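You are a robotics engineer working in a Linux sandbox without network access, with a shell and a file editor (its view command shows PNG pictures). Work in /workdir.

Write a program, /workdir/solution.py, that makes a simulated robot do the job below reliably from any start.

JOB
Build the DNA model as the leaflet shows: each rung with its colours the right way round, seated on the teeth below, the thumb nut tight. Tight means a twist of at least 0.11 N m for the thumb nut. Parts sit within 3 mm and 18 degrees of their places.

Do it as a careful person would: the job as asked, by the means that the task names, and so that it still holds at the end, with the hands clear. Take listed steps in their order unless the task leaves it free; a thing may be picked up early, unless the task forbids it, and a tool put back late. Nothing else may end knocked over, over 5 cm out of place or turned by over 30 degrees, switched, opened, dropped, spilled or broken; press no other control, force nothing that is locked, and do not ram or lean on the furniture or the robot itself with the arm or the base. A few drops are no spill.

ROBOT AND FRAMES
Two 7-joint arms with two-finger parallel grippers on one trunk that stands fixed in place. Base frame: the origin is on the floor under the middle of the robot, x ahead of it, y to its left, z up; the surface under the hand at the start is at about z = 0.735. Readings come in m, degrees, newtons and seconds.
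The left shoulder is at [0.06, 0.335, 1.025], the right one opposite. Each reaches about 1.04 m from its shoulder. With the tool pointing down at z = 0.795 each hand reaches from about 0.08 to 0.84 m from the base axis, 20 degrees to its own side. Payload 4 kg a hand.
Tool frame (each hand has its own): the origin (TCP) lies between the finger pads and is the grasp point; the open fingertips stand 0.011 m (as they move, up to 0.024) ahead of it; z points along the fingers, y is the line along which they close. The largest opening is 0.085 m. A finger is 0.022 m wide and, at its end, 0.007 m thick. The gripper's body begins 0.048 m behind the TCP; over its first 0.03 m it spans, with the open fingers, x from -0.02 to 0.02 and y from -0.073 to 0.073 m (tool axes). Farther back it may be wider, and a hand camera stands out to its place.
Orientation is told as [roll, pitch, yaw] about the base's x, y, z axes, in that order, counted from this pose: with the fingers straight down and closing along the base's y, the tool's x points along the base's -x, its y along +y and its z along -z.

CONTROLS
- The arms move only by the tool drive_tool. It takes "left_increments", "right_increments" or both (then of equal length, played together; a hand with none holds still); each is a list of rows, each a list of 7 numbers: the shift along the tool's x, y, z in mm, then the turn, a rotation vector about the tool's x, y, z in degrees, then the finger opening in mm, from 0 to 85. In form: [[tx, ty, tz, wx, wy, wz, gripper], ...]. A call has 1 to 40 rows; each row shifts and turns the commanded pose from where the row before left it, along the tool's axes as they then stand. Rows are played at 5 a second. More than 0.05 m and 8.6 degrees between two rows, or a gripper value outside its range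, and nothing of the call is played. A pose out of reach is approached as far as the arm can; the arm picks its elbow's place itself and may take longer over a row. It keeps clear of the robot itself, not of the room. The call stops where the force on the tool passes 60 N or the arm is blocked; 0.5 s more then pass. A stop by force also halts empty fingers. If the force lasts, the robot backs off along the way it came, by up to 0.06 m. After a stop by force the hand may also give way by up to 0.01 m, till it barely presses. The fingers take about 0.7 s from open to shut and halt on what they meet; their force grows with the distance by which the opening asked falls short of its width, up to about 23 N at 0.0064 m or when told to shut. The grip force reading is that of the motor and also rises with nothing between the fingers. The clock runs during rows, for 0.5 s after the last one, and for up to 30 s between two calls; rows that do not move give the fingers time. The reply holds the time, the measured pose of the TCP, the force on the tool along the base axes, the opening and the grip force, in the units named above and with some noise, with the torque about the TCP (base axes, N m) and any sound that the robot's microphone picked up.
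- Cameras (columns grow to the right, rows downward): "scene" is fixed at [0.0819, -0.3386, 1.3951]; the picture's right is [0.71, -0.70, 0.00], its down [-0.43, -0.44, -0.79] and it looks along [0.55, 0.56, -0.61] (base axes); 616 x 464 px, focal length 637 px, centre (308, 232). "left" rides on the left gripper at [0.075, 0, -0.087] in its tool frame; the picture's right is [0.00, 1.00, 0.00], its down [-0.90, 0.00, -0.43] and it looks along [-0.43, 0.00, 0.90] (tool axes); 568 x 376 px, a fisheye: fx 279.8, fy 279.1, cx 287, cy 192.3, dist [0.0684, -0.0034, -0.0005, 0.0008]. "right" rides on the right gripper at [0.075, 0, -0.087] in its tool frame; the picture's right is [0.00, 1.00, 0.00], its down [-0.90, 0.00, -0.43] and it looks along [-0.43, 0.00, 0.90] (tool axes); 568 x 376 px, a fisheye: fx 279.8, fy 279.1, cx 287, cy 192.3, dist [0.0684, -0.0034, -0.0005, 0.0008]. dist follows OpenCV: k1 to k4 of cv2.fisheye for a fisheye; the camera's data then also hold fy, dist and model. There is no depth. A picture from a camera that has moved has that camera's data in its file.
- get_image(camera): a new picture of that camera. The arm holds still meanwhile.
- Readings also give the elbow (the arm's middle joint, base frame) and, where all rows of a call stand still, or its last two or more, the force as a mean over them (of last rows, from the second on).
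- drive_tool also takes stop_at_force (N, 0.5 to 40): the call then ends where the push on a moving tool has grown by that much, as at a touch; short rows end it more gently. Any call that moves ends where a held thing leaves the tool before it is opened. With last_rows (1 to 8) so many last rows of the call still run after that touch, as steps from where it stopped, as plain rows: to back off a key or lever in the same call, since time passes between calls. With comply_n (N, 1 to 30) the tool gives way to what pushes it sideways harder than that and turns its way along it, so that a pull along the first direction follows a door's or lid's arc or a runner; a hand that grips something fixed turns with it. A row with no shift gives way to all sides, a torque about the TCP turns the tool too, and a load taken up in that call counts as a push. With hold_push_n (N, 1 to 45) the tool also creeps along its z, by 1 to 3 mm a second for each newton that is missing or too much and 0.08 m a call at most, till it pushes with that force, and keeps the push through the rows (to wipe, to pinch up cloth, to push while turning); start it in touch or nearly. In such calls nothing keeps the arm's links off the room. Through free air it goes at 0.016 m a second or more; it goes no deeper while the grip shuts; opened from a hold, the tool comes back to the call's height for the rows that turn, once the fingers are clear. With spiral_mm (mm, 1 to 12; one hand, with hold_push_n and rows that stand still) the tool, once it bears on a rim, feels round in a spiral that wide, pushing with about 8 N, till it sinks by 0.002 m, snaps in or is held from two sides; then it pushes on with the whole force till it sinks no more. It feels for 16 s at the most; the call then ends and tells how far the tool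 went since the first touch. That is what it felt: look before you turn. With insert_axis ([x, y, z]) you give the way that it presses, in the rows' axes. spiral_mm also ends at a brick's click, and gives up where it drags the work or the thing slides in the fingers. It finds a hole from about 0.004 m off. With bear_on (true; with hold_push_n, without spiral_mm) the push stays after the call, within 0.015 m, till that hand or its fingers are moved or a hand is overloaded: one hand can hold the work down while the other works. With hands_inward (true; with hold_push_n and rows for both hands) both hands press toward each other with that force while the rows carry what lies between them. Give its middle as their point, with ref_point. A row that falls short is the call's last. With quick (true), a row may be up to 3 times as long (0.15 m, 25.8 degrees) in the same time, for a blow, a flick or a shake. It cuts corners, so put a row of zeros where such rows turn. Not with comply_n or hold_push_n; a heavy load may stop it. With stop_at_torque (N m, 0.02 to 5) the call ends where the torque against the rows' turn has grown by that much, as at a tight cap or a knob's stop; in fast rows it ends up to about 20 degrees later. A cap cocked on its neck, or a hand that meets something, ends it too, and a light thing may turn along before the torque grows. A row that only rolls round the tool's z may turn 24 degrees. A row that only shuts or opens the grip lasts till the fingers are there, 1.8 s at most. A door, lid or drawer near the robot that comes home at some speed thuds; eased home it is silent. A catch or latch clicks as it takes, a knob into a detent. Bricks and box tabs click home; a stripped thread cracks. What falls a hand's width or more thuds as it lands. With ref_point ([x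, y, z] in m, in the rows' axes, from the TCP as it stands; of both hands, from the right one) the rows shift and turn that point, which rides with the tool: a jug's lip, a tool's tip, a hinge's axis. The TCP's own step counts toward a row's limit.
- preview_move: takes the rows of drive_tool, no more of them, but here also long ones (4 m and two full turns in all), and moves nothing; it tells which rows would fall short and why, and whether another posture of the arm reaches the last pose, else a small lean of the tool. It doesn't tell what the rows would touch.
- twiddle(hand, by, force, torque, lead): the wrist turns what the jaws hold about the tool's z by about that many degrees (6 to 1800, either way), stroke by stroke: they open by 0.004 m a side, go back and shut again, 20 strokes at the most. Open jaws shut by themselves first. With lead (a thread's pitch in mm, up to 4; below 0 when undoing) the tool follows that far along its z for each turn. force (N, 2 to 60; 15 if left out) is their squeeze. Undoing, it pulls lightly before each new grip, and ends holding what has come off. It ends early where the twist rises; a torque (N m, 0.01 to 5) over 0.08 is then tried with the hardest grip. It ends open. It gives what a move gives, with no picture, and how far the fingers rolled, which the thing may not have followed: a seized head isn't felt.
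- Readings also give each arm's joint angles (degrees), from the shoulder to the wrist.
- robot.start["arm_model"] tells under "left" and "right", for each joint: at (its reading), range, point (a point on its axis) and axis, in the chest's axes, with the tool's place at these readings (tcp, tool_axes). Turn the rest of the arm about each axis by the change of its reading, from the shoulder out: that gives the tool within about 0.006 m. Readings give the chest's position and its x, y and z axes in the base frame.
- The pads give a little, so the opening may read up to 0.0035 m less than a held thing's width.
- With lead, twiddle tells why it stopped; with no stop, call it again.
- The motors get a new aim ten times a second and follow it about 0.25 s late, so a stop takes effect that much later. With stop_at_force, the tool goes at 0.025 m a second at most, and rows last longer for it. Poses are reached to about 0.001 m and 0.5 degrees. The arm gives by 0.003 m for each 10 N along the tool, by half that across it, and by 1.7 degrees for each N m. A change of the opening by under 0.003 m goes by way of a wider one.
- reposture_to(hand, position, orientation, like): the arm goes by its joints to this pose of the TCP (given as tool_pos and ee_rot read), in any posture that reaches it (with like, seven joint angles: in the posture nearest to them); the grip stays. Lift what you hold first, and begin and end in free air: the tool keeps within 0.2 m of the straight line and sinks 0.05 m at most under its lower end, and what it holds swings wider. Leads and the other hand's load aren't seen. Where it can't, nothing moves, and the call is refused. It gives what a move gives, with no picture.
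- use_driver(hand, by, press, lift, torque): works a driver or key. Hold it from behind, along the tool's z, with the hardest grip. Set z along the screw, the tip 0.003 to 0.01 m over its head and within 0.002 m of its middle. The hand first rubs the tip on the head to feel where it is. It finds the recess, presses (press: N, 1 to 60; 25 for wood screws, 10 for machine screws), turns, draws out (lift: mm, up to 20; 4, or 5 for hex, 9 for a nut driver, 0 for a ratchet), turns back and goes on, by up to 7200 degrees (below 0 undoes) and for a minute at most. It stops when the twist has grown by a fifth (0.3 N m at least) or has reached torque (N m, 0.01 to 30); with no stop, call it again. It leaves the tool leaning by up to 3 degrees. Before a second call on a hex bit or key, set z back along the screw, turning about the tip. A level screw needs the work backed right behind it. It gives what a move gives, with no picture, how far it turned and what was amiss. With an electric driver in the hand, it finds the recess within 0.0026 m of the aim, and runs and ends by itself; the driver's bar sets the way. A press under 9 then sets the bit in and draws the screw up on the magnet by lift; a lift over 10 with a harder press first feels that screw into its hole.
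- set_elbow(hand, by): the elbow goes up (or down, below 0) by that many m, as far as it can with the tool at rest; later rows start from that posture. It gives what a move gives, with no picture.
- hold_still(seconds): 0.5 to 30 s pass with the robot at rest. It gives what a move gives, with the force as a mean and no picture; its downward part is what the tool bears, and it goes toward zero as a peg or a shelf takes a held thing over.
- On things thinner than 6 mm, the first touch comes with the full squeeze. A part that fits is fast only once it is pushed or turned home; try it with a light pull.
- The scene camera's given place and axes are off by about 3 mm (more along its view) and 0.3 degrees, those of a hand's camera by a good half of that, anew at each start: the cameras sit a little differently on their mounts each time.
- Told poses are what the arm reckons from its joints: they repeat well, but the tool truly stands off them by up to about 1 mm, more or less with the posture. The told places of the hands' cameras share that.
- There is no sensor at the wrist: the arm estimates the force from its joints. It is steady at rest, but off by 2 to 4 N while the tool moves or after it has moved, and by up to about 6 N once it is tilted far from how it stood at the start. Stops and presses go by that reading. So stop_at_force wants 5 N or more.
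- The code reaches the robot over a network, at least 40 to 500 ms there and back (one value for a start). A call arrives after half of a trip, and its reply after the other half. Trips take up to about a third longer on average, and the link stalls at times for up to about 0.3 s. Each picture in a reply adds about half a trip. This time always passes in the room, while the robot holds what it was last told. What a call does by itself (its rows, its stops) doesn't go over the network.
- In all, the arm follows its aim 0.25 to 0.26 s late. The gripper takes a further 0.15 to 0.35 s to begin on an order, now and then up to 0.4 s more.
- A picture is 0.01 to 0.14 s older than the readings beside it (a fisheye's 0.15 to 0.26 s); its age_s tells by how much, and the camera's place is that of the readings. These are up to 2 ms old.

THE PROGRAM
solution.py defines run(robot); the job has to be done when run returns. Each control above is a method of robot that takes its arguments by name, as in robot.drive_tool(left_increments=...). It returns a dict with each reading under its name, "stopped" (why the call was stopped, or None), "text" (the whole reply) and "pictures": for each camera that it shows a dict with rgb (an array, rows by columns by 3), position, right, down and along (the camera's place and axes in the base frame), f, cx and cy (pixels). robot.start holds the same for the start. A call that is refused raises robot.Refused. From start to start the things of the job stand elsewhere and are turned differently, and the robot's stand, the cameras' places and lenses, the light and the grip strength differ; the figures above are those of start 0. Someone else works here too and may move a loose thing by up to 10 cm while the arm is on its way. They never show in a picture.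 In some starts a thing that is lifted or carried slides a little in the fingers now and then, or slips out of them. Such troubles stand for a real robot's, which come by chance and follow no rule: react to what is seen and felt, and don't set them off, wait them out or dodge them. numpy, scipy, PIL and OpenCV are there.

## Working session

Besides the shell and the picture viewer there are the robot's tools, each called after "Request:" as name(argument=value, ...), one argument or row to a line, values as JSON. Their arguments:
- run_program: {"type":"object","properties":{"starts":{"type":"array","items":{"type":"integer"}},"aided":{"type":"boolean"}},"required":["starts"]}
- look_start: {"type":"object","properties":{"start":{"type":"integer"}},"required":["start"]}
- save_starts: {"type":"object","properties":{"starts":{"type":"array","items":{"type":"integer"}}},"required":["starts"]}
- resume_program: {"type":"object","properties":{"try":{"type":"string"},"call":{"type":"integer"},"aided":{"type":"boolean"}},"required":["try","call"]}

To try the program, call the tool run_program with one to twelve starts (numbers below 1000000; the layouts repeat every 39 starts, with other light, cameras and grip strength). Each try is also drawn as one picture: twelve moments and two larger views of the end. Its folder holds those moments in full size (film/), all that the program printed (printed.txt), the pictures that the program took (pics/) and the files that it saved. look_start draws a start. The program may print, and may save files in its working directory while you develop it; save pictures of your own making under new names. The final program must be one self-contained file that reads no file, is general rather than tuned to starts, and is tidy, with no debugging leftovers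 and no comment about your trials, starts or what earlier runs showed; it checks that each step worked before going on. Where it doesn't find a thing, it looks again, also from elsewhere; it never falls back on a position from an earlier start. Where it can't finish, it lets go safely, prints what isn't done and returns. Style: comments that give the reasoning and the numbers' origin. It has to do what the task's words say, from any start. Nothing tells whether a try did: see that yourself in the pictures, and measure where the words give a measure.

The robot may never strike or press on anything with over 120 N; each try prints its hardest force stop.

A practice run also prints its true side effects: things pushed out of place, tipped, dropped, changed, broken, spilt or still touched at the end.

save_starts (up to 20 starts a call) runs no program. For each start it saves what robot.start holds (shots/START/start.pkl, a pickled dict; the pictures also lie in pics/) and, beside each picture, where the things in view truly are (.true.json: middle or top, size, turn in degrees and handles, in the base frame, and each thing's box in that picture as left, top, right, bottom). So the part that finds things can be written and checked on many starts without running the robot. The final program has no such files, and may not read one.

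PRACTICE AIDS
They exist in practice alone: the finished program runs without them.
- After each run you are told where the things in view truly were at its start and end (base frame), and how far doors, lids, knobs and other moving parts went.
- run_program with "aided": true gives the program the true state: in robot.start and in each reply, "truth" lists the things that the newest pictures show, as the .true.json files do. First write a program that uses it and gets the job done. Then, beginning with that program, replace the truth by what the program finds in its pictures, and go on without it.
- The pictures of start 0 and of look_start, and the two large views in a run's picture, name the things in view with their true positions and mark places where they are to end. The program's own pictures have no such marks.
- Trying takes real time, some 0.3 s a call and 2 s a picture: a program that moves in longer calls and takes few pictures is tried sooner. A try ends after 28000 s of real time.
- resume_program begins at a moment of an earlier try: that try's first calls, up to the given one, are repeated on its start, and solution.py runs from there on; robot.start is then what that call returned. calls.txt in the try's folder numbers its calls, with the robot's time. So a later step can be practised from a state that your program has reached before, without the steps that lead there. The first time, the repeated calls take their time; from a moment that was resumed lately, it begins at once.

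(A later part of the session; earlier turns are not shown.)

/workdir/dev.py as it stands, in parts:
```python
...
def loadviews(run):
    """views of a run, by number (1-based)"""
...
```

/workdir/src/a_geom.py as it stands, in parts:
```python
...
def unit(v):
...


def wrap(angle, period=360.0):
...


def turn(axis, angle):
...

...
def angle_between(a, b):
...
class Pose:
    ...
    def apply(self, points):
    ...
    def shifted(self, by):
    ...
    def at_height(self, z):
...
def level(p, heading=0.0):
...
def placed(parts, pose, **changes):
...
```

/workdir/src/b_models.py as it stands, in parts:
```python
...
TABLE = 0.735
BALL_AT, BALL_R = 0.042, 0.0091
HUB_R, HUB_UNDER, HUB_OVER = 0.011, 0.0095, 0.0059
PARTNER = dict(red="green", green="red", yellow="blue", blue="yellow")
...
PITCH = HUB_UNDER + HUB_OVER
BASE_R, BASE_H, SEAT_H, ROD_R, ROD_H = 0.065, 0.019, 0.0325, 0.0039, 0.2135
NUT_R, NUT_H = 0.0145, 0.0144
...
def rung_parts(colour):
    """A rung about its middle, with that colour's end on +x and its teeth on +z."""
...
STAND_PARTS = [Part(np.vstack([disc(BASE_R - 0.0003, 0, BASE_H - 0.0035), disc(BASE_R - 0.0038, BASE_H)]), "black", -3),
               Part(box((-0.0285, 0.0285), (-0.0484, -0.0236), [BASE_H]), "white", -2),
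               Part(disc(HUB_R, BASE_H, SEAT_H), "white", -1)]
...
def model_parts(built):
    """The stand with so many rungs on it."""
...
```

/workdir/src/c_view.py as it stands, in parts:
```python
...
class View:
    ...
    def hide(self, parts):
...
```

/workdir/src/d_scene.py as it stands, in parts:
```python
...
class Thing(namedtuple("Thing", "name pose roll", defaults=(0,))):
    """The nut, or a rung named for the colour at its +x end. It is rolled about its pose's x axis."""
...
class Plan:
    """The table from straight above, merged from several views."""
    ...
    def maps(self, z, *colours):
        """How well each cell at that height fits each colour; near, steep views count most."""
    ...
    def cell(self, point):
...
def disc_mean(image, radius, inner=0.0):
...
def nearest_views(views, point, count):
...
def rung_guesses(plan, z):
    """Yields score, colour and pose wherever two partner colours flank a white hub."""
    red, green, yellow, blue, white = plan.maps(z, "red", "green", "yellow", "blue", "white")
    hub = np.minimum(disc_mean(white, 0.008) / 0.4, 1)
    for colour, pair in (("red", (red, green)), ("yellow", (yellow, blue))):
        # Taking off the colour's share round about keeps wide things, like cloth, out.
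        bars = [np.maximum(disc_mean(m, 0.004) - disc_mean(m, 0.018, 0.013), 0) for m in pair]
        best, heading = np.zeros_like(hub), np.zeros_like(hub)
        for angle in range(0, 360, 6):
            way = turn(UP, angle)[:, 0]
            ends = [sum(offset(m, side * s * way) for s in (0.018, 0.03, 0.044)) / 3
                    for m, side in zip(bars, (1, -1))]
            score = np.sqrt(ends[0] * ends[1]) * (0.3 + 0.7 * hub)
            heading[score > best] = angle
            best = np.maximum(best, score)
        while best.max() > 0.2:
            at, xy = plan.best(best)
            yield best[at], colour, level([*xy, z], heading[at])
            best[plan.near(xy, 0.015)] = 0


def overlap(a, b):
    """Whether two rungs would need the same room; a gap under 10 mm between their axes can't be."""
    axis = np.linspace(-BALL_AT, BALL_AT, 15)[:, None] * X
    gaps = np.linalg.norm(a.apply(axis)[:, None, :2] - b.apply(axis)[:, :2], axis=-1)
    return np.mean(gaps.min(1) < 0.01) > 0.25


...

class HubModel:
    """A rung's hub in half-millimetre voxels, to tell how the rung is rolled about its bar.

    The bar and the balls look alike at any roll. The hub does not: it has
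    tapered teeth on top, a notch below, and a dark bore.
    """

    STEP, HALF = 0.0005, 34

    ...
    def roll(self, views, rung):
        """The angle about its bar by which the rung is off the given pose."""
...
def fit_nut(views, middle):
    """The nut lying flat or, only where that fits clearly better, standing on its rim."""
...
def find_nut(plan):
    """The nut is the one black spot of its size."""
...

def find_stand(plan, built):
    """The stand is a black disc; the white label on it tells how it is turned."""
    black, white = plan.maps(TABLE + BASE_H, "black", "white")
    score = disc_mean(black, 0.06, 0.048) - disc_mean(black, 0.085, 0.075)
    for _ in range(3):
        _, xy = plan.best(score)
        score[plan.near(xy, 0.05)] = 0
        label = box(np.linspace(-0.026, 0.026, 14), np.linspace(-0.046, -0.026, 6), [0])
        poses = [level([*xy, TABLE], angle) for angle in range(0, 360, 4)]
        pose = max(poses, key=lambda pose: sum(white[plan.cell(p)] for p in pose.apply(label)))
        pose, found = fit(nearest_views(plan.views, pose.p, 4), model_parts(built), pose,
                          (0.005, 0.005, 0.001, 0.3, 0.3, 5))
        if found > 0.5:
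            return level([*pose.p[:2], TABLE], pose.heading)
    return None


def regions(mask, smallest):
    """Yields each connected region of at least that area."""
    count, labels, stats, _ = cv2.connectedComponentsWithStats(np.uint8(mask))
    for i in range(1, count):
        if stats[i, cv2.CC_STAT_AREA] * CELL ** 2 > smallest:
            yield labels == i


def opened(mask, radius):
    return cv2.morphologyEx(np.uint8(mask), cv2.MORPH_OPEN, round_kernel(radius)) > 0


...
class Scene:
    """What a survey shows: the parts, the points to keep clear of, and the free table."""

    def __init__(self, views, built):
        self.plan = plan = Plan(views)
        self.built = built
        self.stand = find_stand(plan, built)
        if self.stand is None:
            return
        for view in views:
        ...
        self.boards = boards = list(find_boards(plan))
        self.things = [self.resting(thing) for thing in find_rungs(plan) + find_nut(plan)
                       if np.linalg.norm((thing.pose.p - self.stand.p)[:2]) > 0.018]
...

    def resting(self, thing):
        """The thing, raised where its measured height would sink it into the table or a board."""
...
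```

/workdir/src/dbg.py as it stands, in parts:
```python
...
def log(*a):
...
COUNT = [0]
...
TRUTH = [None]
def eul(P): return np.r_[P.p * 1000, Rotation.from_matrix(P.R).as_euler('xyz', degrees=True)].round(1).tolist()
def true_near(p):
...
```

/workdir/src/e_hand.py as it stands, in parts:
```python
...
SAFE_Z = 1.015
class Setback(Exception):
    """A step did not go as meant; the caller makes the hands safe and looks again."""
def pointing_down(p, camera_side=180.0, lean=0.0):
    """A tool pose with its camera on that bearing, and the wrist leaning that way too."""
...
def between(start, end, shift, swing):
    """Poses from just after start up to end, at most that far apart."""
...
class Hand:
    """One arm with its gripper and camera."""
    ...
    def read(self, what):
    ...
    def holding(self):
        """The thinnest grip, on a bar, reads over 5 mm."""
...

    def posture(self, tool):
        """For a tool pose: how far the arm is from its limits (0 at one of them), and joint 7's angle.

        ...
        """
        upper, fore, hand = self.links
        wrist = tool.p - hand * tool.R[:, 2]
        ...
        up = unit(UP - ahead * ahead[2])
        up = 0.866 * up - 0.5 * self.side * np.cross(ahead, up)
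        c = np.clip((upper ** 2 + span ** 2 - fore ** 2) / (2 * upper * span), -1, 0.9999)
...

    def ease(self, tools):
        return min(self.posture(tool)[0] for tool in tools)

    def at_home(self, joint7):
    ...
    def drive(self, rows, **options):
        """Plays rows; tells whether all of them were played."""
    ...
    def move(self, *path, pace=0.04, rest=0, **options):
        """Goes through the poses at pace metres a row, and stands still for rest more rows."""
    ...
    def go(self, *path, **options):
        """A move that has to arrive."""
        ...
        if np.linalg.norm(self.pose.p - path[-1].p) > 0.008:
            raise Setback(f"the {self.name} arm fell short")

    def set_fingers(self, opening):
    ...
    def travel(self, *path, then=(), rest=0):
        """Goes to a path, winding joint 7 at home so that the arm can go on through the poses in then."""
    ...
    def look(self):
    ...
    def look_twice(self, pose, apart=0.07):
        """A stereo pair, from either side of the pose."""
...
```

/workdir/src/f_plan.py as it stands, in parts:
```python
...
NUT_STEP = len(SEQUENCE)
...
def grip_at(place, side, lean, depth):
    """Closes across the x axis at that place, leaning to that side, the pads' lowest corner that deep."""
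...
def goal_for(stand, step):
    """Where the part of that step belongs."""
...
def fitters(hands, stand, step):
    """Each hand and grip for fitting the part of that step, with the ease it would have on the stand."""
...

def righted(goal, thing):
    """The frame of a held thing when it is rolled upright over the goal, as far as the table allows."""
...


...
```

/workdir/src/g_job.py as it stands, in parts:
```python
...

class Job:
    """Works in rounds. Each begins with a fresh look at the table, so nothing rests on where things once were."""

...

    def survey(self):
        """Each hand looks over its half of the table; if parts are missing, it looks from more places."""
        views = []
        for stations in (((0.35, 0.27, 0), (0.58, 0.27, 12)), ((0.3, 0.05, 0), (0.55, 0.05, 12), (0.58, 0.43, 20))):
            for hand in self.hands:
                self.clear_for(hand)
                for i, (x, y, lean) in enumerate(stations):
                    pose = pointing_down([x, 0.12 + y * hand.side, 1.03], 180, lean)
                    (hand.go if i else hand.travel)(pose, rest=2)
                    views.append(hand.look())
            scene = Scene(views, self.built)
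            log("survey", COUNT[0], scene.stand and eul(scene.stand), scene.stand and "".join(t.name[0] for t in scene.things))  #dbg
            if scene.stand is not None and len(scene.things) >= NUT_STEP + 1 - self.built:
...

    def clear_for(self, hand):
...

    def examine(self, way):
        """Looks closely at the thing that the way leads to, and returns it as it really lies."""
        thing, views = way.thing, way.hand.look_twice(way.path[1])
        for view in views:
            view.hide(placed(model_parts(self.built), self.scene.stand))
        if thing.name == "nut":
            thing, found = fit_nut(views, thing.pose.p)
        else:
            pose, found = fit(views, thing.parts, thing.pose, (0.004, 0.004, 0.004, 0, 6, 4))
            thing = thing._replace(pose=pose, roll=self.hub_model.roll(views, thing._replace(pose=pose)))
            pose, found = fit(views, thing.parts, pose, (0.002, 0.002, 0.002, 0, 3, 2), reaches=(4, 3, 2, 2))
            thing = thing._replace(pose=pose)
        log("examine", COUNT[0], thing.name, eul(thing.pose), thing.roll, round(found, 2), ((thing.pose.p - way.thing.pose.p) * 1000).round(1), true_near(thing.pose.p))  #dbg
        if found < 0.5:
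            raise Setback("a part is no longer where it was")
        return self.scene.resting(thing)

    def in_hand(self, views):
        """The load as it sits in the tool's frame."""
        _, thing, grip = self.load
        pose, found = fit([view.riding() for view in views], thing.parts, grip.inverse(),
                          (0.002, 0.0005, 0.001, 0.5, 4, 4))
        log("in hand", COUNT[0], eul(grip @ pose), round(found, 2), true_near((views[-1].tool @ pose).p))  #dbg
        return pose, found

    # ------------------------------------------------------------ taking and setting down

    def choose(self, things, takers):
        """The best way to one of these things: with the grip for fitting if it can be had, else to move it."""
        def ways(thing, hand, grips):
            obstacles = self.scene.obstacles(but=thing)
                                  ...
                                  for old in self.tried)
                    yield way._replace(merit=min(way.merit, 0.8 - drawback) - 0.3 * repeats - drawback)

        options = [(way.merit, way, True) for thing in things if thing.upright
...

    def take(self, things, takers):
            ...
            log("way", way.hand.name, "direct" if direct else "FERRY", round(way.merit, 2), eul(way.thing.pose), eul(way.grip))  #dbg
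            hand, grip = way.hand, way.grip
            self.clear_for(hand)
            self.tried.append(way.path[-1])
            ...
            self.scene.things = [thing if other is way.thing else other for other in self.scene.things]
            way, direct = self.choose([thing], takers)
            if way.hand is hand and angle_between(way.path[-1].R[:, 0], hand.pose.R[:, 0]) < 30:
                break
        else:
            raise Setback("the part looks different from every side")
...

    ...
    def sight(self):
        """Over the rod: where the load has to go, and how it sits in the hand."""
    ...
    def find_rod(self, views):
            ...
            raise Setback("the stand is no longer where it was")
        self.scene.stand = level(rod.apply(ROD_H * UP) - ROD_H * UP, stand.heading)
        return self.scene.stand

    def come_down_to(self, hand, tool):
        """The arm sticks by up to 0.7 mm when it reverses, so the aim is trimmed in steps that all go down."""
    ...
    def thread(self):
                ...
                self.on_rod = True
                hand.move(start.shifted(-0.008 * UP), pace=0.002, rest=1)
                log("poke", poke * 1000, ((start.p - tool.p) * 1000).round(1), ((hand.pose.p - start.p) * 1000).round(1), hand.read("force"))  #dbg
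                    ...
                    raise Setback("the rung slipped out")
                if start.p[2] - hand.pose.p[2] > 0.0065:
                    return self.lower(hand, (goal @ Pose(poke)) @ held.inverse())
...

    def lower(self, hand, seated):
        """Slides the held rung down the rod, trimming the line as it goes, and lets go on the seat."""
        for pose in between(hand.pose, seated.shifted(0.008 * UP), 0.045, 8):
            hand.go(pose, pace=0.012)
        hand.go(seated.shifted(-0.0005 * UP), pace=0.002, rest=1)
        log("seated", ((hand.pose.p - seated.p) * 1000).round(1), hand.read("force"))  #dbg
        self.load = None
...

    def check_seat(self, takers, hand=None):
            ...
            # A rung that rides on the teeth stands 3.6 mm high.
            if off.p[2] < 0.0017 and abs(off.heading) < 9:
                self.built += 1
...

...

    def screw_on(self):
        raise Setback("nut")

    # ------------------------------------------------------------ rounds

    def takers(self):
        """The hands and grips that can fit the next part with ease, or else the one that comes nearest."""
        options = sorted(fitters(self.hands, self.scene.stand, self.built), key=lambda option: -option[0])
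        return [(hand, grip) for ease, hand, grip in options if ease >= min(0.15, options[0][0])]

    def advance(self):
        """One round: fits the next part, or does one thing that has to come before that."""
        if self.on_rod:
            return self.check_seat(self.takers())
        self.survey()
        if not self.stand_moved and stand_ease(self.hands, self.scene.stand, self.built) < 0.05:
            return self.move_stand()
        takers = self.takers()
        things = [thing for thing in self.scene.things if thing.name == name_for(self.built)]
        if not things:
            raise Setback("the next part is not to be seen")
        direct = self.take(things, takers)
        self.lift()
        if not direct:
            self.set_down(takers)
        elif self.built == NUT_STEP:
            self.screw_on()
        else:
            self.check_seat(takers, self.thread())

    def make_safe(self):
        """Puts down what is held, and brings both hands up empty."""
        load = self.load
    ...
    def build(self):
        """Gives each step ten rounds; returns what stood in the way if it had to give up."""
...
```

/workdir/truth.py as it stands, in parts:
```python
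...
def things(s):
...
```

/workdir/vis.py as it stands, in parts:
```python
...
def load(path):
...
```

View /workdir/v/a.png

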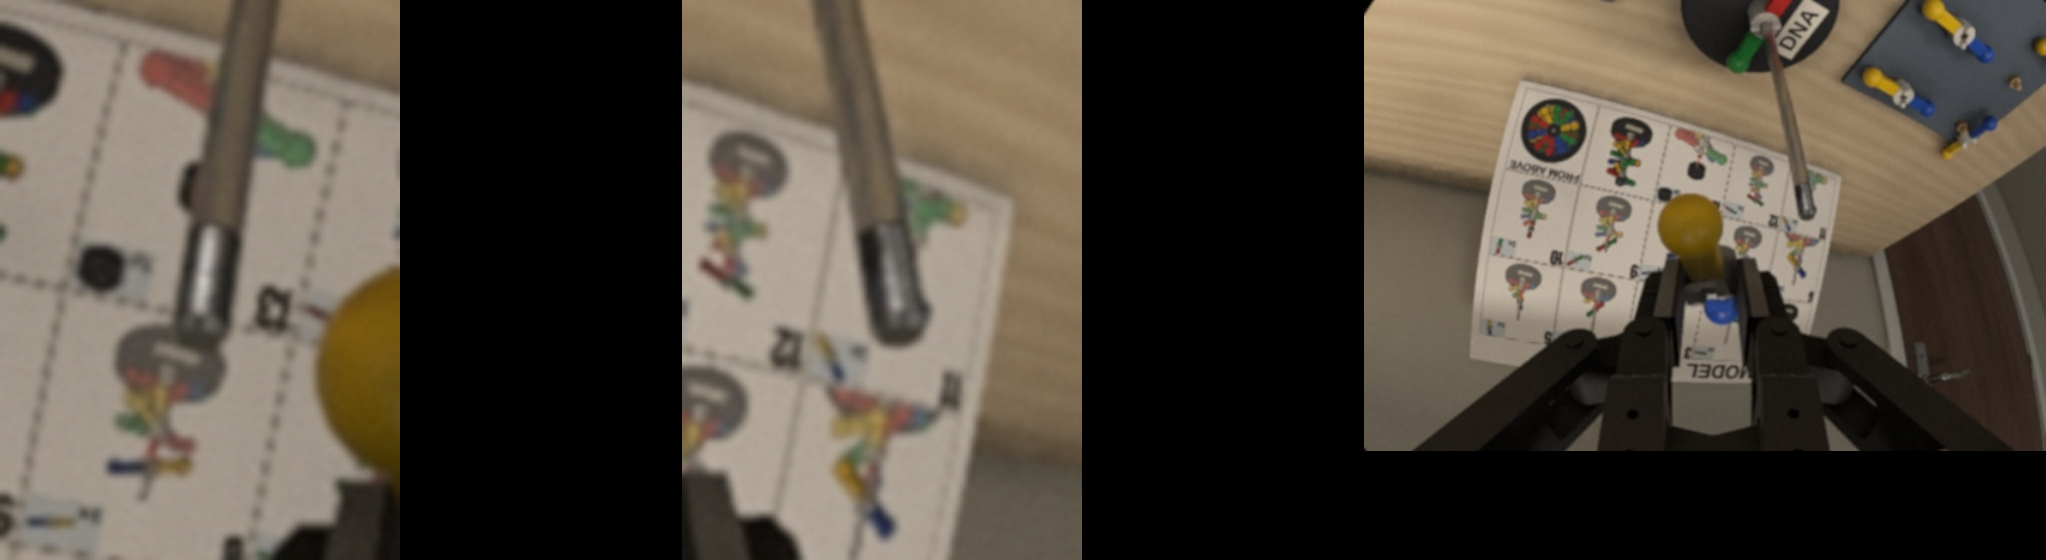

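```bash
cd /workdir
python - <<'E'
def sub(p,*pairs):
    s=open(p).read()
    for a,b in zip(pairs[::2],pairs[1::2]):
        assert a in s,(p,a)
        s=s.replace(a,b)
    open(p,'w').write(s)
open('/workdir/ed.py','w').write('''def sub(p,*pairs):
    p='/workdir/src/'+p; s=open(p).read()
    for a,b in zip(pairs[::2],pairs[1::2]):
        assert a in s,(p,a)
        s=s.replace(a,b)
    open(p,'w').write(s)
def cut(p,start,end,new):
    p='/workdir/src/'+p; s=open(p).read(); i=s.index(start); j=s.index(end,i) if end else len(s)
    open(p,'w').write(s[:i]+new+s[j:])
''')
E
python - <<'E'
import os; os.chdir('/workdir')
from ed import *
sub('b_models.py','0.011, 0.0095, 0.0059','0.011, 0.0095, 0.0055','0.019, 0.0325,','0.019, 0.032,')
cut('d_scene.py','def overlap(a, b):','class HubModel','''def coincide(a, b, eye):
    """Whether two rungs would lie on each other in a picture from the eye."""
    axis = np.linspace(-BALL_AT, BALL_AT, 15)[:, None] * X
    gaps = np.linalg.norm(unit(a.apply(axis) - eye)[:, None] - unit(b.apply(axis) - eye), axis=-1)
    return np.mean(gaps.min(1) * np.linalg.norm(a.p - eye) < 0.008) > 0.3


def find_rungs(plan, heights):
    """All loose rungs near these heights. Where two guesses share their pixels, the better fit stands."""
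    fits = []
    for z in heights:
        for colour, pose in rung_guesses(plan, z):
            views, parts = nearest_views(plan.views, pose.p, 3), rung_parts(colour)
            pose, found = fit(views, parts, pose, (0.01, 0.01, 0.015, 0, 12, 5), reaches=(10, 7, 7, 5, 4, 3, 2, 2))
            if pose.p[2] < TABLE + HUB_UNDER:
                pose, found = fit(views, parts, pose.at_height(TABLE + HUB_UNDER), (0.01, 0.01, 0.001, 0, 3, 5))
            if found > 0.45 and pose.p[2] < TABLE + 0.07:
                # Most rungs lie low, so height counts against a guess.
                fits.append((found - 3 * max(pose.p[2] - 0.762, 0), Thing(colour, pose), views))
    rungs = []
    for _, rung, views in sorted(fits, key=lambda entry: -entry[0]):
        if not any(other.name == rung.name and coincide(rung.pose, other.pose, view.eye)
                   for other in rungs for view in views):
            rungs.append(rung)
    return rungs


''')
sub('d_scene.py','Yields score, colour and pose','Yields colour and pose','yield best[at], colour,','yield colour,',
 'def __init__(self, views, built):','def __init__(self, views, built, heights):','find_rungs(plan) + find_nut','find_rungs(plan, heights) + find_nut')
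cut('d_scene.py','def find_stand(','def regions','''def find_stand(plan, built):
    """The stand is a black disc; the white label on it tells how it is turned."""
    black, white = plan.maps(TABLE + BASE_H, "black", "white")
    score = disc_mean(black, 0.06, 0.048) - disc_mean(black, 0.085, 0.075)
    label = box(np.linspace(-0.026, 0.026, 14), np.linspace(-0.046, -0.026, 6), [0])
    parts = model_parts(built)
    for _ in range(3):
        _, xy = plan.best(score)
        score[plan.near(xy, 0.05)] = 0
        views = nearest_views(plan.views, np.array([*xy, TABLE]), 4)
        poses = [level([*xy, TABLE], angle) for angle in range(0, 360, 4)]
        poses.sort(key=lambda pose: -sum(white[plan.cell(p)] for p in pose.apply(label)))
        best, most = None, 0.5
        # A tall helix can hide the label, so less likely headings are tried as well.
        while poses and most < 0.7:
            pose, found = fit(views, parts, poses[0], (0.005, 0.005, 0.001, 0.3, 0.3, 5))
            poses = [other for other in poses if abs(wrap(other.heading - poses[0].heading)) > 14]
            if found > most:
                best, most = pose, found
        if best is not None:
            # The teeth have a little play, so the heading is taken from the label alone.
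            base = STAND_PARTS + [part._replace(colour=None) for part in parts[len(STAND_PARTS):]]
            heading = fit(views, base, best, (0.001, 0.001, 0.001, 0, 0, 4), reaches=(4, 3, 2))[0].heading
            return level([*best.p[:2], TABLE], heading)
    return None


''')
cut('e_hand.py','    def posture(self, tool):','        upper, fore, hand','''    def posture(self, tool, swivel=30):
        """For a tool pose: how far the arm is from its limits (0 at one of them), and joint 7's angle.

        The elbow is taken to stand up and that far outward; the arm likes to hold it at 30 degrees.
        """
''')
sub('e_hand.py','up = 0.866 * up - 0.5 * self.side * np.cross(ahead, up)','up = np.cos(np.radians(swivel)) * up - np.sin(np.radians(swivel)) * self.side * np.cross(ahead, up)',
'''        return min(self.posture(tool)[0] for tool in tools)
''','''        """The least ease over these poses. Where it is small, the arm helps itself by swinging its elbow."""
        ease = min(self.posture(tool)[0] for tool in tools)
        if -0.7 < ease < 0.3:
            ease = max(ease, *(min(0.3, *(self.posture(tool, swivel)[0] - 0.1 for tool in tools)) for swivel in (0, 60)))
        return ease
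''','''            raise Setback(f"the {self.name} arm fell short")''','''            log("short", eul(self.pose), eul(path[-1]), self.read("force"), self.read("joint angles"))  #dbg
            raise Setback(f"the {self.name} arm fell short")''')
cut('g_job.py','    def survey(self):','            log("survey"','''    def survey(self):
        """Each hand looks over its half of the table. If parts are missing, it looks from more places."""
        views = []
        for stations, heights in SURVEYS:
            for hand in self.hands:
                self.clear_for(hand)
                for i, (x, y, lean) in enumerate(stations):
                    pose = pointing_down([x, 0.12 + y * hand.side, 1.03], 180, lean)
                    (hand.go if i else hand.travel)(pose, rest=2)
                    views.append(hand.look())
            scene = Scene(views, self.built, heights)
''')
sub('g_job.py','class Job:','''# Stations (x, distance from the table's middle line, lean) from which every spot is seen at least
# twice, and the heights at which rungs are sought: on table and boards, then also on the clothes.
SURVEYS = ((((0.4, 0.1, 0), (0.34, 0.36, 0), (0.58, 0.27, 10)), (0.753,)),
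           (((0.3, 0.15, 0), (0.52, 0.05, 15), (0.56, 0.45, 20)), (0.753, 0.778)))


class Job:''',
'''            pose, found = fit(views, thing.parts, thing.pose, (0.004, 0.004, 0.004, 0, 6, 4))
''','''            pose, found = fit(views, thing.parts, thing.pose, (0.004, 0.004, 0.004, 0, 6, 4))
''',
'''        self.scene.stand = level(rod.apply(ROD_H * UP) - ROD_H * UP, stand.heading)
''','''        turned = abs(wrap(stand.heading - self.scene.stand.heading)) > 6
        self.scene.stand = level(rod.apply(ROD_H * UP) - ROD_H * UP, (stand if turned else self.scene.stand).heading)
''','off.p[2] < 0.0017','off.p[2] < 0.0014')
cut('g_job.py','    def examine(self, way):','    def in_hand','''    def examine(self, way):
        """Looks closely at the thing that the way leads to, and returns it as it really lies."""
        thing, views = way.thing, way.hand.look_twice(way.path[1])
        for view in views:
            view.hide(placed(model_parts(self.built), self.scene.stand))
        thing, found = self.measure(views, thing)
        if found < 0.5:
            # It has been moved, or the survey misjudged it: search the two pictures for it.
            x, y, _ = way.thing.pose.p
            plan = Plan(views, (x - 0.17, x + 0.17), (y - 0.17, y + 0.17))
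            near = find_nut(plan) if thing.name == "nut" else find_rungs(plan, (0.753, 0.778))
            known = [other.pose.p for other in self.scene.things if other is not way.thing] + [self.scene.stand.p]
            for other in near:
                if other.name == thing.name and min(np.linalg.norm((other.pose.p - p)[:2]) for p in known) > 0.015:
                    thing, found = self.measure(views, other)
                    break
        log("examine", COUNT[0], thing.name, eul(thing.pose), thing.roll, round(found, 2), ((thing.pose.p - way.thing.pose.p) * 1000).round(1), true_near(thing.pose.p))  #dbg
        if found < 0.5:
            raise Setback("a part is no longer where it was")
        return self.scene.resting(thing)

    def measure(self, views, thing):
        if thing.name == "nut":
            return fit_nut(views, thing.pose.p)
        thing = thing._replace(pose=fit(views, thing.parts, thing.pose, (0.004, 0.004, 0.004, 0, 6, 4))[0])
        thing = thing._replace(roll=self.hub_model.roll(views, thing))
        pose, found = fit(views, thing.parts, thing.pose, (0.002, 0.002, 0.002, 0, 3, 2), reaches=(4, 3, 2, 2))
        return thing._replace(pose=pose), found

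''')
sub('g_job.py','''            way, direct = self.choose([thing], takers)
            if way.hand is hand and angle_between(way.path[-1].R[:, 0], hand.pose.R[:, 0]) < 30:
                break
''','''            seen_from = way.path[1]
            way, direct = self.choose([thing], takers, favoured=seen_from)
            if way.hand is hand and alike(way.path[1], seen_from):
                break
''','def choose(self, things, takers):','def choose(self, things, takers, favoured=None):',
'''                    yield way._replace(merit=min(way.merit, 0.8 - drawback) - 0.3 * repeats - drawback)
''','''                    bonus = 0.1 * (favoured is not None and alike(way.path[1], favoured))
                    yield way._replace(merit=way.merit + bonus - 0.3 * repeats - drawback)
''','            hand, grip = way.hand, way.grip\n','            hand = way.hand\n')
sub('f_plan.py','def righted(','''def alike(a, b):
    """Whether the hand can step from one pose to the other without a new trip and a new look."""
    return np.linalg.norm(a.p - b.p) < 0.035 and np.abs(a.R - b.R).max() < 0.35


def righted(''')
cut('g_job.py','        for pose in between(hand.pose, seated.shifted(0.008','        log("seated"','''        catches = 0
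        while hand.pose.p[2] > seated.p[2] + 0.01:
            # The hub can catch where the rod's metal stud ends. It is then lifted and led down a little to one side.
            aside = turn(UP, 135 * catches) @ X * 0.0008 * bool(catches)
            pose = seated.shifted(aside).at_height(max(seated.p[2] + 0.007, hand.pose.p[2] - 0.06))
            if not hand.move(pose, pace=0.005, stop_at_force=12) or hand.pose.p[2] > pose.p[2] + 0.003:
                catches += 1
                log("catch", eul(hand.pose), hand.read("force"))  #dbg
                if catches > 8 or not hand.holding:
                    raise Setback("the rung does not slide down the rod")
                hand.move(hand.pose.shifted(0.004 * UP))
        hand.go(seated.shifted(-0.0005 * UP), pace=0.002, rest=1)
''')
sub('g_job.py','''                hand.move(start.shifted(-0.008 * UP), pace=0.002, rest=1)''','''                hand.move(start.shifted(-0.008 * UP), pace=0.002, rest=1)''','start.p[2] - hand.pose.p[2] > 0.0065','start.p[2] - hand.pose.p[2] > 0.0055')
cut('g_job.py','    def screw_on(self):','    # ------------------------------------------------------------ rounds','''    def screw_on(self):
        hand, nut, _ = self.load
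        over = goal_for(self.scene.stand, NUT_STEP).at_height(SAFE_Z)
        side = min(range(0, 360, 5), key=lambda a: abs(hand.posture(pointing_down(over.p, a))[1] + 150 * hand.side))
        grip = grip_at(0, side, 0, 0.0037)
        self.load = hand, nut, grip
        hand.travel(pointing_down(over.p, side))
        goal, held = self.sight()
        rod_top = self.scene.stand.p[2] + ROD_H
        tool = (goal @ grip).shifted(-(goal @ grip).R @ held.p * (1, 1, 0))
        tool = tool.at_height(rod_top + NUT_H / 2 + 0.002 + held.p[2])
        self.come_down_to(hand, tool)
        start = hand.pose
        hand.move(start.shifted(-0.008 * UP), pace=0.002, rest=1)
        log("nut poke", eul(start), ((hand.pose.p - start.p) * 1000).round(1), hand.read("force"), hand.read("joint angles"))  #dbg
        for stroke in range(9):
            ok = hand.drive([[0, 0, 0, 0, 0, 20, 0]] * 14, hold_push_n=12, stop_at_torque=0.16)
            log("stroke", ok, eul(hand.pose), hand.read("force"), hand.read("wrist_torque"), hand.read("joint angles"), hand.width)  #dbg
            if stroke == 0 or not ok: log(hand.reply["text"][-500:])  #dbg
            hand.look(); log([(t["name"][:5], t["centre"], t["yaw"]) for t in TRUTH[0] or [] if t["centre"][2] > 0.92 or "stand" in t["name"]])  #dbg
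            end = hand.pose
            hand.set_fingers(0.04)
            log("opened", eul(hand.pose), hand.read("force"), hand.read("wrist_torque"))  #dbg
            back = wrap(start.heading - end.heading - 150) + 150
            hand.drive([[0, 0, 0, 0, 0, -back / 14, 40]] * 14)
            hand.set_fingers(0)
        hand.set_fingers(0.04)
        self.load = None
        hand.go(hand.pose.shifted(0.05 * UP))
        raise Setback("nut")

''')
E
cat > src/xres.py <<'E'
def run(robot):
    import pickle
    st = dict(robot.start); st.update(ARM); robot.start = st
    job = Job(robot); job.built = BUILT
    print(job.build())
E
cat > mkres.py <<'E'
import sys,subprocess,truth,numpy as np
s=truth.start(int(sys.argv[1])%39)
def plain(x): return {k:plain(v) for k,v in x.items()} if isinstance(x,dict) else np.asarray(x).tolist()
open('/tmp/arm.py','w').write('ARM=%r\nBUILT=%s\n'%({'arm_model':plain(s['arm_model'])},sys.argv[2]))
subprocess.run(['python','mk.py','/tmp/arm.py',sys.argv[3] if len(sys.argv)>3 else 'src/xres.py'])
E
python mkres.py 11 11; grep -E "step 11|survey" runs/012_start11/log.txt | tail -3; awk '$2>1478 && $2<1495' runs/012_start11/calls.txt
python - <<'E'
import os; os.chdir('/workdir')
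from dev import *
exec(open('src/xprev.py').read())
class R: pass
rb=R(); rb.start=truth.start(0); H={n:Hand(rb,n) for n in ('left','right')}
O=pickle.load(open('runs/011_start0/prev.pkl','rb')); G=holding(yaw=7)
for h,S,az,e,q,res in O:
    T = lambda z: level([*S, z], az) @ G
    e2=H[h].ease([T(0.985), T(0.975).shifted(T(1).R[:, 1] * 0.04), T(0.975).shifted(T(1).R[:, 1] * -0.04), T(0.777)])
    if e2>e+0.05: print(h[0],S,az,round(e,2),round(e2,2),[r[0] for r in res],end='; ')
print()
for s in range(39):
    st=[t for t in truth.things(s) if 'stand' in t['name']][0]; P=level([*st['centre'][:2],TABLE],st['yaw'])
    print(s,'%.2f/%.2f'%(min(max(e for e,_,_ in fitters(H.values(),P,k)) for k in range(11)),max(e for e,_,_ in fitters(H.values(),P,11))),end='  ')
E
```

```text
1539 lines
1423.8 survey 134 [389.9, 144.2, 735.0, 0.0, 0.0, 126.3] rn
1473.8 === step 11 round 0 cpu 122
1521.8 survey 144 [389.8, 143.9, 735.0, 0.0, 0.0, 126.3] n
771 1484.6 s drive_tool
772 1486.8 s drive_tool
773 1487.6 s drive_tool
774 1487.8 s preview_move
l (0.4, 0.14) 90 0.23 0.3 [True]; l (0.4, 0.14) 105 -0.35 0.3 [True]; l (0.4, 0.14) 120 -0.31 -0.11 [True]; l (0.4, 0.14) 300 0.15 0.3 [True]; l (0.4, 0.14) 315 0.08 0.21 [True]; l (0.5, 0.15) 105 0.2 0.3 [True]; l (0.5, 0.15) 120 -0.43 0.3 [True]; l (0.5, 0.15) 135 -0.29 0.3 [True, True]; l (0.5, 0.15) 150 0.08 0.3 [True, True]; l (0.5, 0.15) 285 0.08 0.3 [True]; l (0.5, 0.15) 300 -0.18 -0.01 [True]; l (0.5, 0.15) 315 -0.38 -0.29 [True]; l (0.6, 0.15) 120 0.1 0.3 [True]; l (0.6, 0.15) 135 -0.43 0.3 [True, True]; l (0.6, 0.15) 150 -0.0 0.3 [True, True]; l (0.6, 0.15) 165 0.43 0.54 [True, True]; l (0.68, 0.1) 135 -0.07 0.3 [True, True]; l (0.68, 0.1) 150 -0.06 0.3 [True, True]; l (0.55, 0.03) 105 0.21 0.3 [True]; l (0.55, 0.03) 120 -0.36 0.3 [True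, True]; l (0.55, 0.03) 135 -0.09 0.3 [True, True]; l (0.55, 0.03) 150 0.37 0.45 [True, True]; r (0.4, 0.14) 240 0.58 0.64 [True]; r (0.4, 0.14) 255 0.12 0.3 [True, True]; r (0.4, 0.14) 270 -0.38 0.3 [True, True]; r (0.4, 0.14) 285 -0.03 0.3 [True]; r (0.5, 0.15) 255 -0.15 0.3 [True, True]; r (0.5, 0.15) 270 -0.0 0.3 [True, False]; r (0.6, 0.15) 240 0.13 0.3 [True, True]; r (0.6, 0.15) 255 0.13 0.3 [True, False]; r (0.68, 0.1) 240 0.19 0.3 [True, True]; r (0.55, 0.03) 240 -0.03 0.3 [True, True]; r (0.55, 0.03) 255 -0.31 0.3 [True, True]; r (0.55, 0.03) 270 0.21 0.3 [True]; 
0 0.30/1.12  1 0.30/0.48  2 0.30/1.15  3 0.30/0.55  4 0.16/1.59  5 0.30/0.39  6 0.30/0.57  7 0.28/1.53  8 0.11/0.22  9 0.30/0.71  10 0.30/1.47  11 0.46/1.76  12 0.38/1.69  13 0.32/1.32  14 0.33/1.75  15 0.30/1.54  16 0.17/1.58  17 0.14/0.05  18 0.30/0.24  19 0.10/1.75  20 0.06/-0.48  21 -0.11/1.67  22 0.60/1.70  23 -0.17/0.00  24 0.30/1.37  25 0.36/1.60  26 0.30/0.65  27 0.30/0.21  28 0.30/1.28  29 0.30/0.43  30 0.30/1.28  31 0.08/0.16  32 0.18/0.01  33 0.48/0.90  34 0.30/0.04  35 0.29/1.53  36 0.15/-0.26  37 0.30/0.90  38 0.30/0.98  
```

Request:
resume_program(
  try="012_start11",
  call=773,
  aided=true,
)

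```text
start 11: the program ran to its end; ended at 1716 s after 107 calls; force stops 0; side effects: none; picture: runs/014_start11/film.png
truly, at the start (base frame, m): helix stand middle [0.39, 0.145, 0.842], turned 126.0 degrees; green and red rung middle [0.493, 0.458, 0.761], turned -96.0 degrees; blue and yellow rung middle [0.681, 0.503, 0.745], turned 168.0 degrees; green and red rung middle [0.575, -0.028, 0.761], turned -90.0 degrees; blue and yellow rung middle [0.48, 0.335, 0.761], turned -96.0 degrees; blue and yellow rung middle [0.74, 0.306, 0.745], turned 100.0 degrees; green and red rung middle [0.575, -0.152, 0.761], turned -90.0 degrees; blue and yellow rung middle [0.578, 0.449, 0.761], turned -96.0 degrees; green and red rung middle [0.49, -0.028, 0.761], turned -90.0 degrees; green and red rung middle [0.711, -0.028, 0.745], turned 77.0 degrees; blue and yellow rung middle [0.564, 0.326, 0.761], turned -96.0 degrees; green and red rung middle [0.487, -0.202, 0.753], turned -39.0 degrees; thumb nut middle [0.66, -0.152, 0.758], turned -90.0 degrees; folded blue t-shirt middle [0.576, -0.417, 0.766], turned -89.0 degrees; folded green t-shirt middle [0.578, -0.413, 0.745], turned -91.0 degrees; rung board middle [0.575, -0.09, 0.747], turned -90.0 degrees
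truly, at the end (base frame, m): helix stand middle [0.39, 0.145, 0.842], turned 125.0 degrees; green and red rung middle [0.39, 0.146, 0.806], turned 11.0 degrees; blue and yellow rung middle [0.39, 0.146, 0.866], turned -30.0 degrees; green and red rung middle [0.39, 0.146, 0.881], turned -175.0 degrees; blue and yellow rung middle [0.39, 0.146, 0.836], turned 80.0 degrees; blue and yellow rung middle [0.39, 0.146, 0.911], turned 76.0 degrees; green and red rung middle [0.39, 0.146, 0.851], turned -65.0 degrees; blue and yellow rung middle [0.39, 0.146, 0.821], turned 44.0 degrees; green and red rung middle [0.39, 0.146, 0.896], turned -139.0 degrees; green and red rung middle [0.39, 0.146, 0.926], turned 111.0 degrees; blue and yellow rung middle [0.39, 0.145, 0.791], turned 158.0 degrees; green and red rung middle [0.39, 0.145, 0.776], turned 125.0 degrees; thumb nut middle [0.39, 0.145, 0.947], turned 161.0 degrees; rung board middle [0.575, -0.09, 0.747], turned -90.0 degrees; rung board middle [0.571, 0.387, 0.747], turned -96.0 degrees
nut
```

```bash
cd /workdir && cut -c1-250 runs/014_start11/log.txt | grep -v -E "^(left|right|chest)" | head -70
```

```text
1501.2 cal left [165. 151. 124.] [ 1.2164  0.8423 -1.4295]
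1519.9 cal right [173. 165. 138.] [ 3.0761  1.1892 -2.2019]
1525.5 === step 11 round 0 cpu 1
1567.8 survey 6 [389.9, 144.7, 735.0, 0.0, 0.0, 128.9] n
1567.8 way right direct 0.8 [661.2, -153.7, 756.0, 0.3, -0.3, -0.0] [-0.0, 0.0, 20.3, 180.0, 0.0, 30.0]
1586.3 examine 8 nut [660.8, -152.7, 758.0, 0.2, 0.2, -0.0] 0 0.68 [-0.4  1.   2. ] TRUE thumb nut d=[0.8, -0.7, 0.0] yaw -90.0 tilt 0
1593.1 closed 0.03 19.6 [0.4, 0.2, -0.3, 0.4, -0.1, 0.2] [0.5 0.4 0.1]
1608.3 in hand 10 [0.2, 0.1, -0.1, -0.0, 0.7, 0.0] 1.0 TRUE thumb nut d=[-0.4, -1.5, -0.5] yaw 100.0 tilt 1
1608.3 rod 10 [390.3, 144.4, 734.0, -0.1, 0.0, 131.5] 0.78 [390.  144.3 947.2] 0.88
1614.4 nut poke [389.6, 144.0, 977.4, 179.8, 0.3, -140.1] [ 0.2 -0.5 -6.7] [ 1.8 -0.8  1.5] [ 30.3  53.4 -64.4  61.2  46.4  88.8 137.3]
1623.3 stroke True [391.0, 143.3, 966.8, -179.6, 0.2, -59.9] [ 0.5 -3.5  9.5] [-0.14  0.21  0.02] [  55.6   39.8    1.5   63.3   -0.9   76.4 -114.2] 0.03
1623.3 0731, 0.3601, 1.4439]
1623.3 [('helix', [0.39, 0.145, 0.842], 126.0), ('green', [0.39, 0.145, 0.926], 115.0), ('thumb', [0.39, 0.145, 0.949], -178.0)]
1625.2 opened [391.4, 143.4, 966.6, -179.6, 0.2, -59.9] [ 1.  0. -1.] [-0.1   0.14  0.02]
1635.5 stopped right stopped in row 4 (right hand): the torque grew by the amount asked; the commanded pose is now the measured one [389.9, 144.9, 958.6, 179.4, 0.0, 155.9] [ 0.9  1.4 -0.5]
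1635.5 stroke False [389.9, 144.9, 958.6, 179.4, 0.0, 155.9] [ 0.9  1.4 -0.5] [-0.18  0.1   0.11] [ 31.9  50.6 -55.8  63.1  40.2  83.6  76.1] 0.0297
1635.5 
stopped in row 4 (right hand): the torque grew by the amount asked; the commanded pose is now the measured one
1635.5 [('helix', [0.39, 0.145, 0.842], 126.0), ('green', [0.39, 0.145, 0.926], 115.0), ('thumb', [0.39, 0.145, 0.949], 117.0)]
1637.2 opened [389.6, 144.6, 958.8, 179.4, 0.0, 155.9] [ 1.2  1.  -0.8] [-0.23  0.09  0.09]
1647.6 stopped right stopped in row 8 (right hand): the torque grew by the amount asked; the commanded pose is now the measured one [390.7, 144.3, 957.5, 179.6, -0.5, 79.0] [0.9 0.2 0.7]
1647.6 stroke False [390.7, 144.3, 957.5, 179.6, -0.5, 79.0] [0.9 0.2 0.7] [-0.13 -0.02  0.14] [ 38.7  44.8 -35.8  63.5  25.2  78.2   7.9] 0.0288
1647.6 right_force: [0.9, 0.2, 0.7]
stopped in row 8 (right hand): the torque grew by the amount asked; the commanded pose is now the measured one
1647.6 [('helix', [0.39, 0.145, 0.842], 126.0), ('green', [0.39, 0.145, 0.926], 115.0), ('thumb', [0.39, 0.145, 0.949], -24.0)]
1649.0 opened [390.6, 144.4, 957.5, 179.7, -0.6, 79.1] [0.3 0.9 0.7] [-0.14  0.04  0.15]
1661.8 stopped right stopped in row 10 (right hand): the torque grew by the amount asked; the commanded pose is now the measured one [390.3, 144.2, 955.0, -179.6, -1.0, 30.5] [ 1.9 -1.6  0.3]
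1661.8 stroke False [390.3, 144.2, 955.0, -179.6, -1.0, 30.5] [ 1.9 -1.6  0.3] [-0.03  0.01  0.19] [ 44.9  41.7 -20.9  64.9  14.4  74.7 -34. ] 0.0297
1661.8 ght_force: [1.9, -1.6, 0.3]
stopped in row 10 (right hand): the torque grew by the amount asked; the commanded pose is now the measured one
1661.8 [('helix', [0.39, 0.145, 0.842], 125.0), ('green', [0.39, 0.146, 0.926], 115.0), ('thumb', [0.39, 0.145, 0.948], 144.0)]
1663.2 opened [390.4, 144.3, 955.2, -179.6, -1.0, 30.5] [ 1.4 -0.4 -0.1] [-0.03  0.06  0.15]
1674.1 stopped right stopped in row 10 (right hand): the torque grew by the amount asked; the commanded pose is now the measured one [390.5, 144.3, 954.5, 179.9, -1.3, 37.4] [0.1 0.3 1.8]
1674.1 stroke False [390.5, 144.3, 954.5, 179.9, -1.3, 37.4] [0.1 0.3 1.8] [ 0.09 -0.09  0.16] [ 45.6  41.5 -19.9  65.3  14.2  74.3 -27.1] 0.0288
1674.1 ght_force: [0.1, 0.3, 1.8]
stopped in row 10 (right hand): the torque grew by the amount asked; the commanded pose is now the measured one
1674.1 [('helix', [0.39, 0.145, 0.842], 125.0), ('green', [0.39, 0.145, 0.926], 87.0), ('thumb', [0.39, 0.145, 0.947], -39.0)]
1675.6 opened [390.3, 144.3, 954.0, 179.9, -1.3, 37.3] [ 0.6 -0.1  1.3] [0.07 0.   0.13]
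1682.4 stopped right stopped in row 3 (right hand): the torque grew by the amount asked; the commanded pose is now the measured one [390.5, 144.6, 954.2, 179.5, 1.3, -176.9] [0.3 0.1 0.3]
1682.4 stroke False [390.5, 144.6, 954.2, 179.5, 1.3, -176.9] [0.3 0.1 0.3] [-0.09 -0.08  0.02] [ 32.8  49.4 -52.5  64.5  38.6  81.3 103.8] 0.0291
1682.4 rce: [0.3, 0.1, 0.3]
stopped in row 3 (right hand): the torque grew by the amount asked; the commanded pose is now the measured one
1682.4 [('helix', [0.39, 0.145, 0.842], 125.0), ('green', [0.39, 0.146, 0.926], 112.0), ('thumb', [0.39, 0.145, 0.947], -75.0)]
1683.8 opened [390.5, 144.4, 954.3, 179.5, 1.3, -176.9] [0.6 0.3 0.1] [-0.21 -0.11  0.05]
1691.4 stopped right stopped in row 3 (right hand): the torque grew by the amount asked; the commanded pose is now the measured one [390.7, 144.4, 954.1, 179.4, 1.4, 171.3] [ 0.6 -0.2  0.4]
1691.4 stroke False [390.7, 144.4, 954.1, 179.4, 1.4, 171.3] [ 0.6 -0.2  0.4] [-0.11  0.04  0.2 ] [ 34.3  48.1 -48.4  64.5  35.6  80.2  93.7] 0.0297
1691.4 7]
stopped in row 3 (right hand): the torque grew by the amount asked; the commanded pose is now the measured one
1691.4 [('helix', [0.39, 0.145, 0.842], 125.0), ('green', [0.39, 0.145, 0.926], 76.0), ('thumb', [0.39, 0.145, 0.947], -123.0)]
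1692.8 opened [390.6, 144.2, 954.0, 179.4, 1.4, 171.3] [ 0.2  0.6 -0.5] [-0.15 -0.09  0.12]
1699.6 stopped right stopped in row 3 (right hand): the torque grew by the amount asked; the commanded pose is now the measured one [390.8, 144.4, 954.2, 179.9, 1.4, 179.1] [0.5 1.3 0.8]
1699.6 stroke False [390.8, 144.4, 954.2, 179.9, 1.4, 179.1] [0.5 1.3 0.8] [-0.26 -0.02  0.06] [ 34.5  48.3 -48.4  64.1  35.8  80.7 101.5] 0.0291
1699.6 right_force: [0.5, 1.3, 0.8]
stopped in row 3 (right hand): the torque grew by the amount asked; the commanded pose is now the measured one
1699.6 [('helix', [0.39, 0.145, 0.842], 125.0), ('green', [0.39, 0.146, 0.926], 89.0), ('thumb', [0.39, 0.145, 0.947], -163.0)]
1701.1 opened [390.6, 144.5, 953.9, 179.9, 1.4, 178.6] [0.7 1.2 0.3] [-0.17 -0.01  0.07]
1707.6 stopped right stopped in row 3 (right hand): the torque grew by the amount asked; the commanded pose is now the measured one [390.9, 144.6, 954.0, -179.9, 1.7, -175.9] [1.1 0.3 0.6]
1707.6 stroke False [390.9, 144.6, 954.0, -179.9, 1.7, -175.9] [1.1 0.3 0.6] [-0.19  0.07  0.12] [ 34.7  48.2 -48.1  64.1  35.8  80.6 106.4] 0.0297
1707.6 ]
stopped in row 3 (right hand): the torque grew by the amount asked; the commanded pose is now the measured one
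1707.6 [('helix', [0.39, 0.145, 0.842], 125.0), ('green', [0.39, 0.146, 0.926], 84.0), ('thumb', [0.39, 0.145, 0.947], 161.0)]
1709.1 opened [391.2, 144.7, 954.0, -179.9, 1.7, -175.9] [ 0.6  0.2 -0.2] [-0.15 -0.01  0.03]
1716.3 SETBACK nut
```

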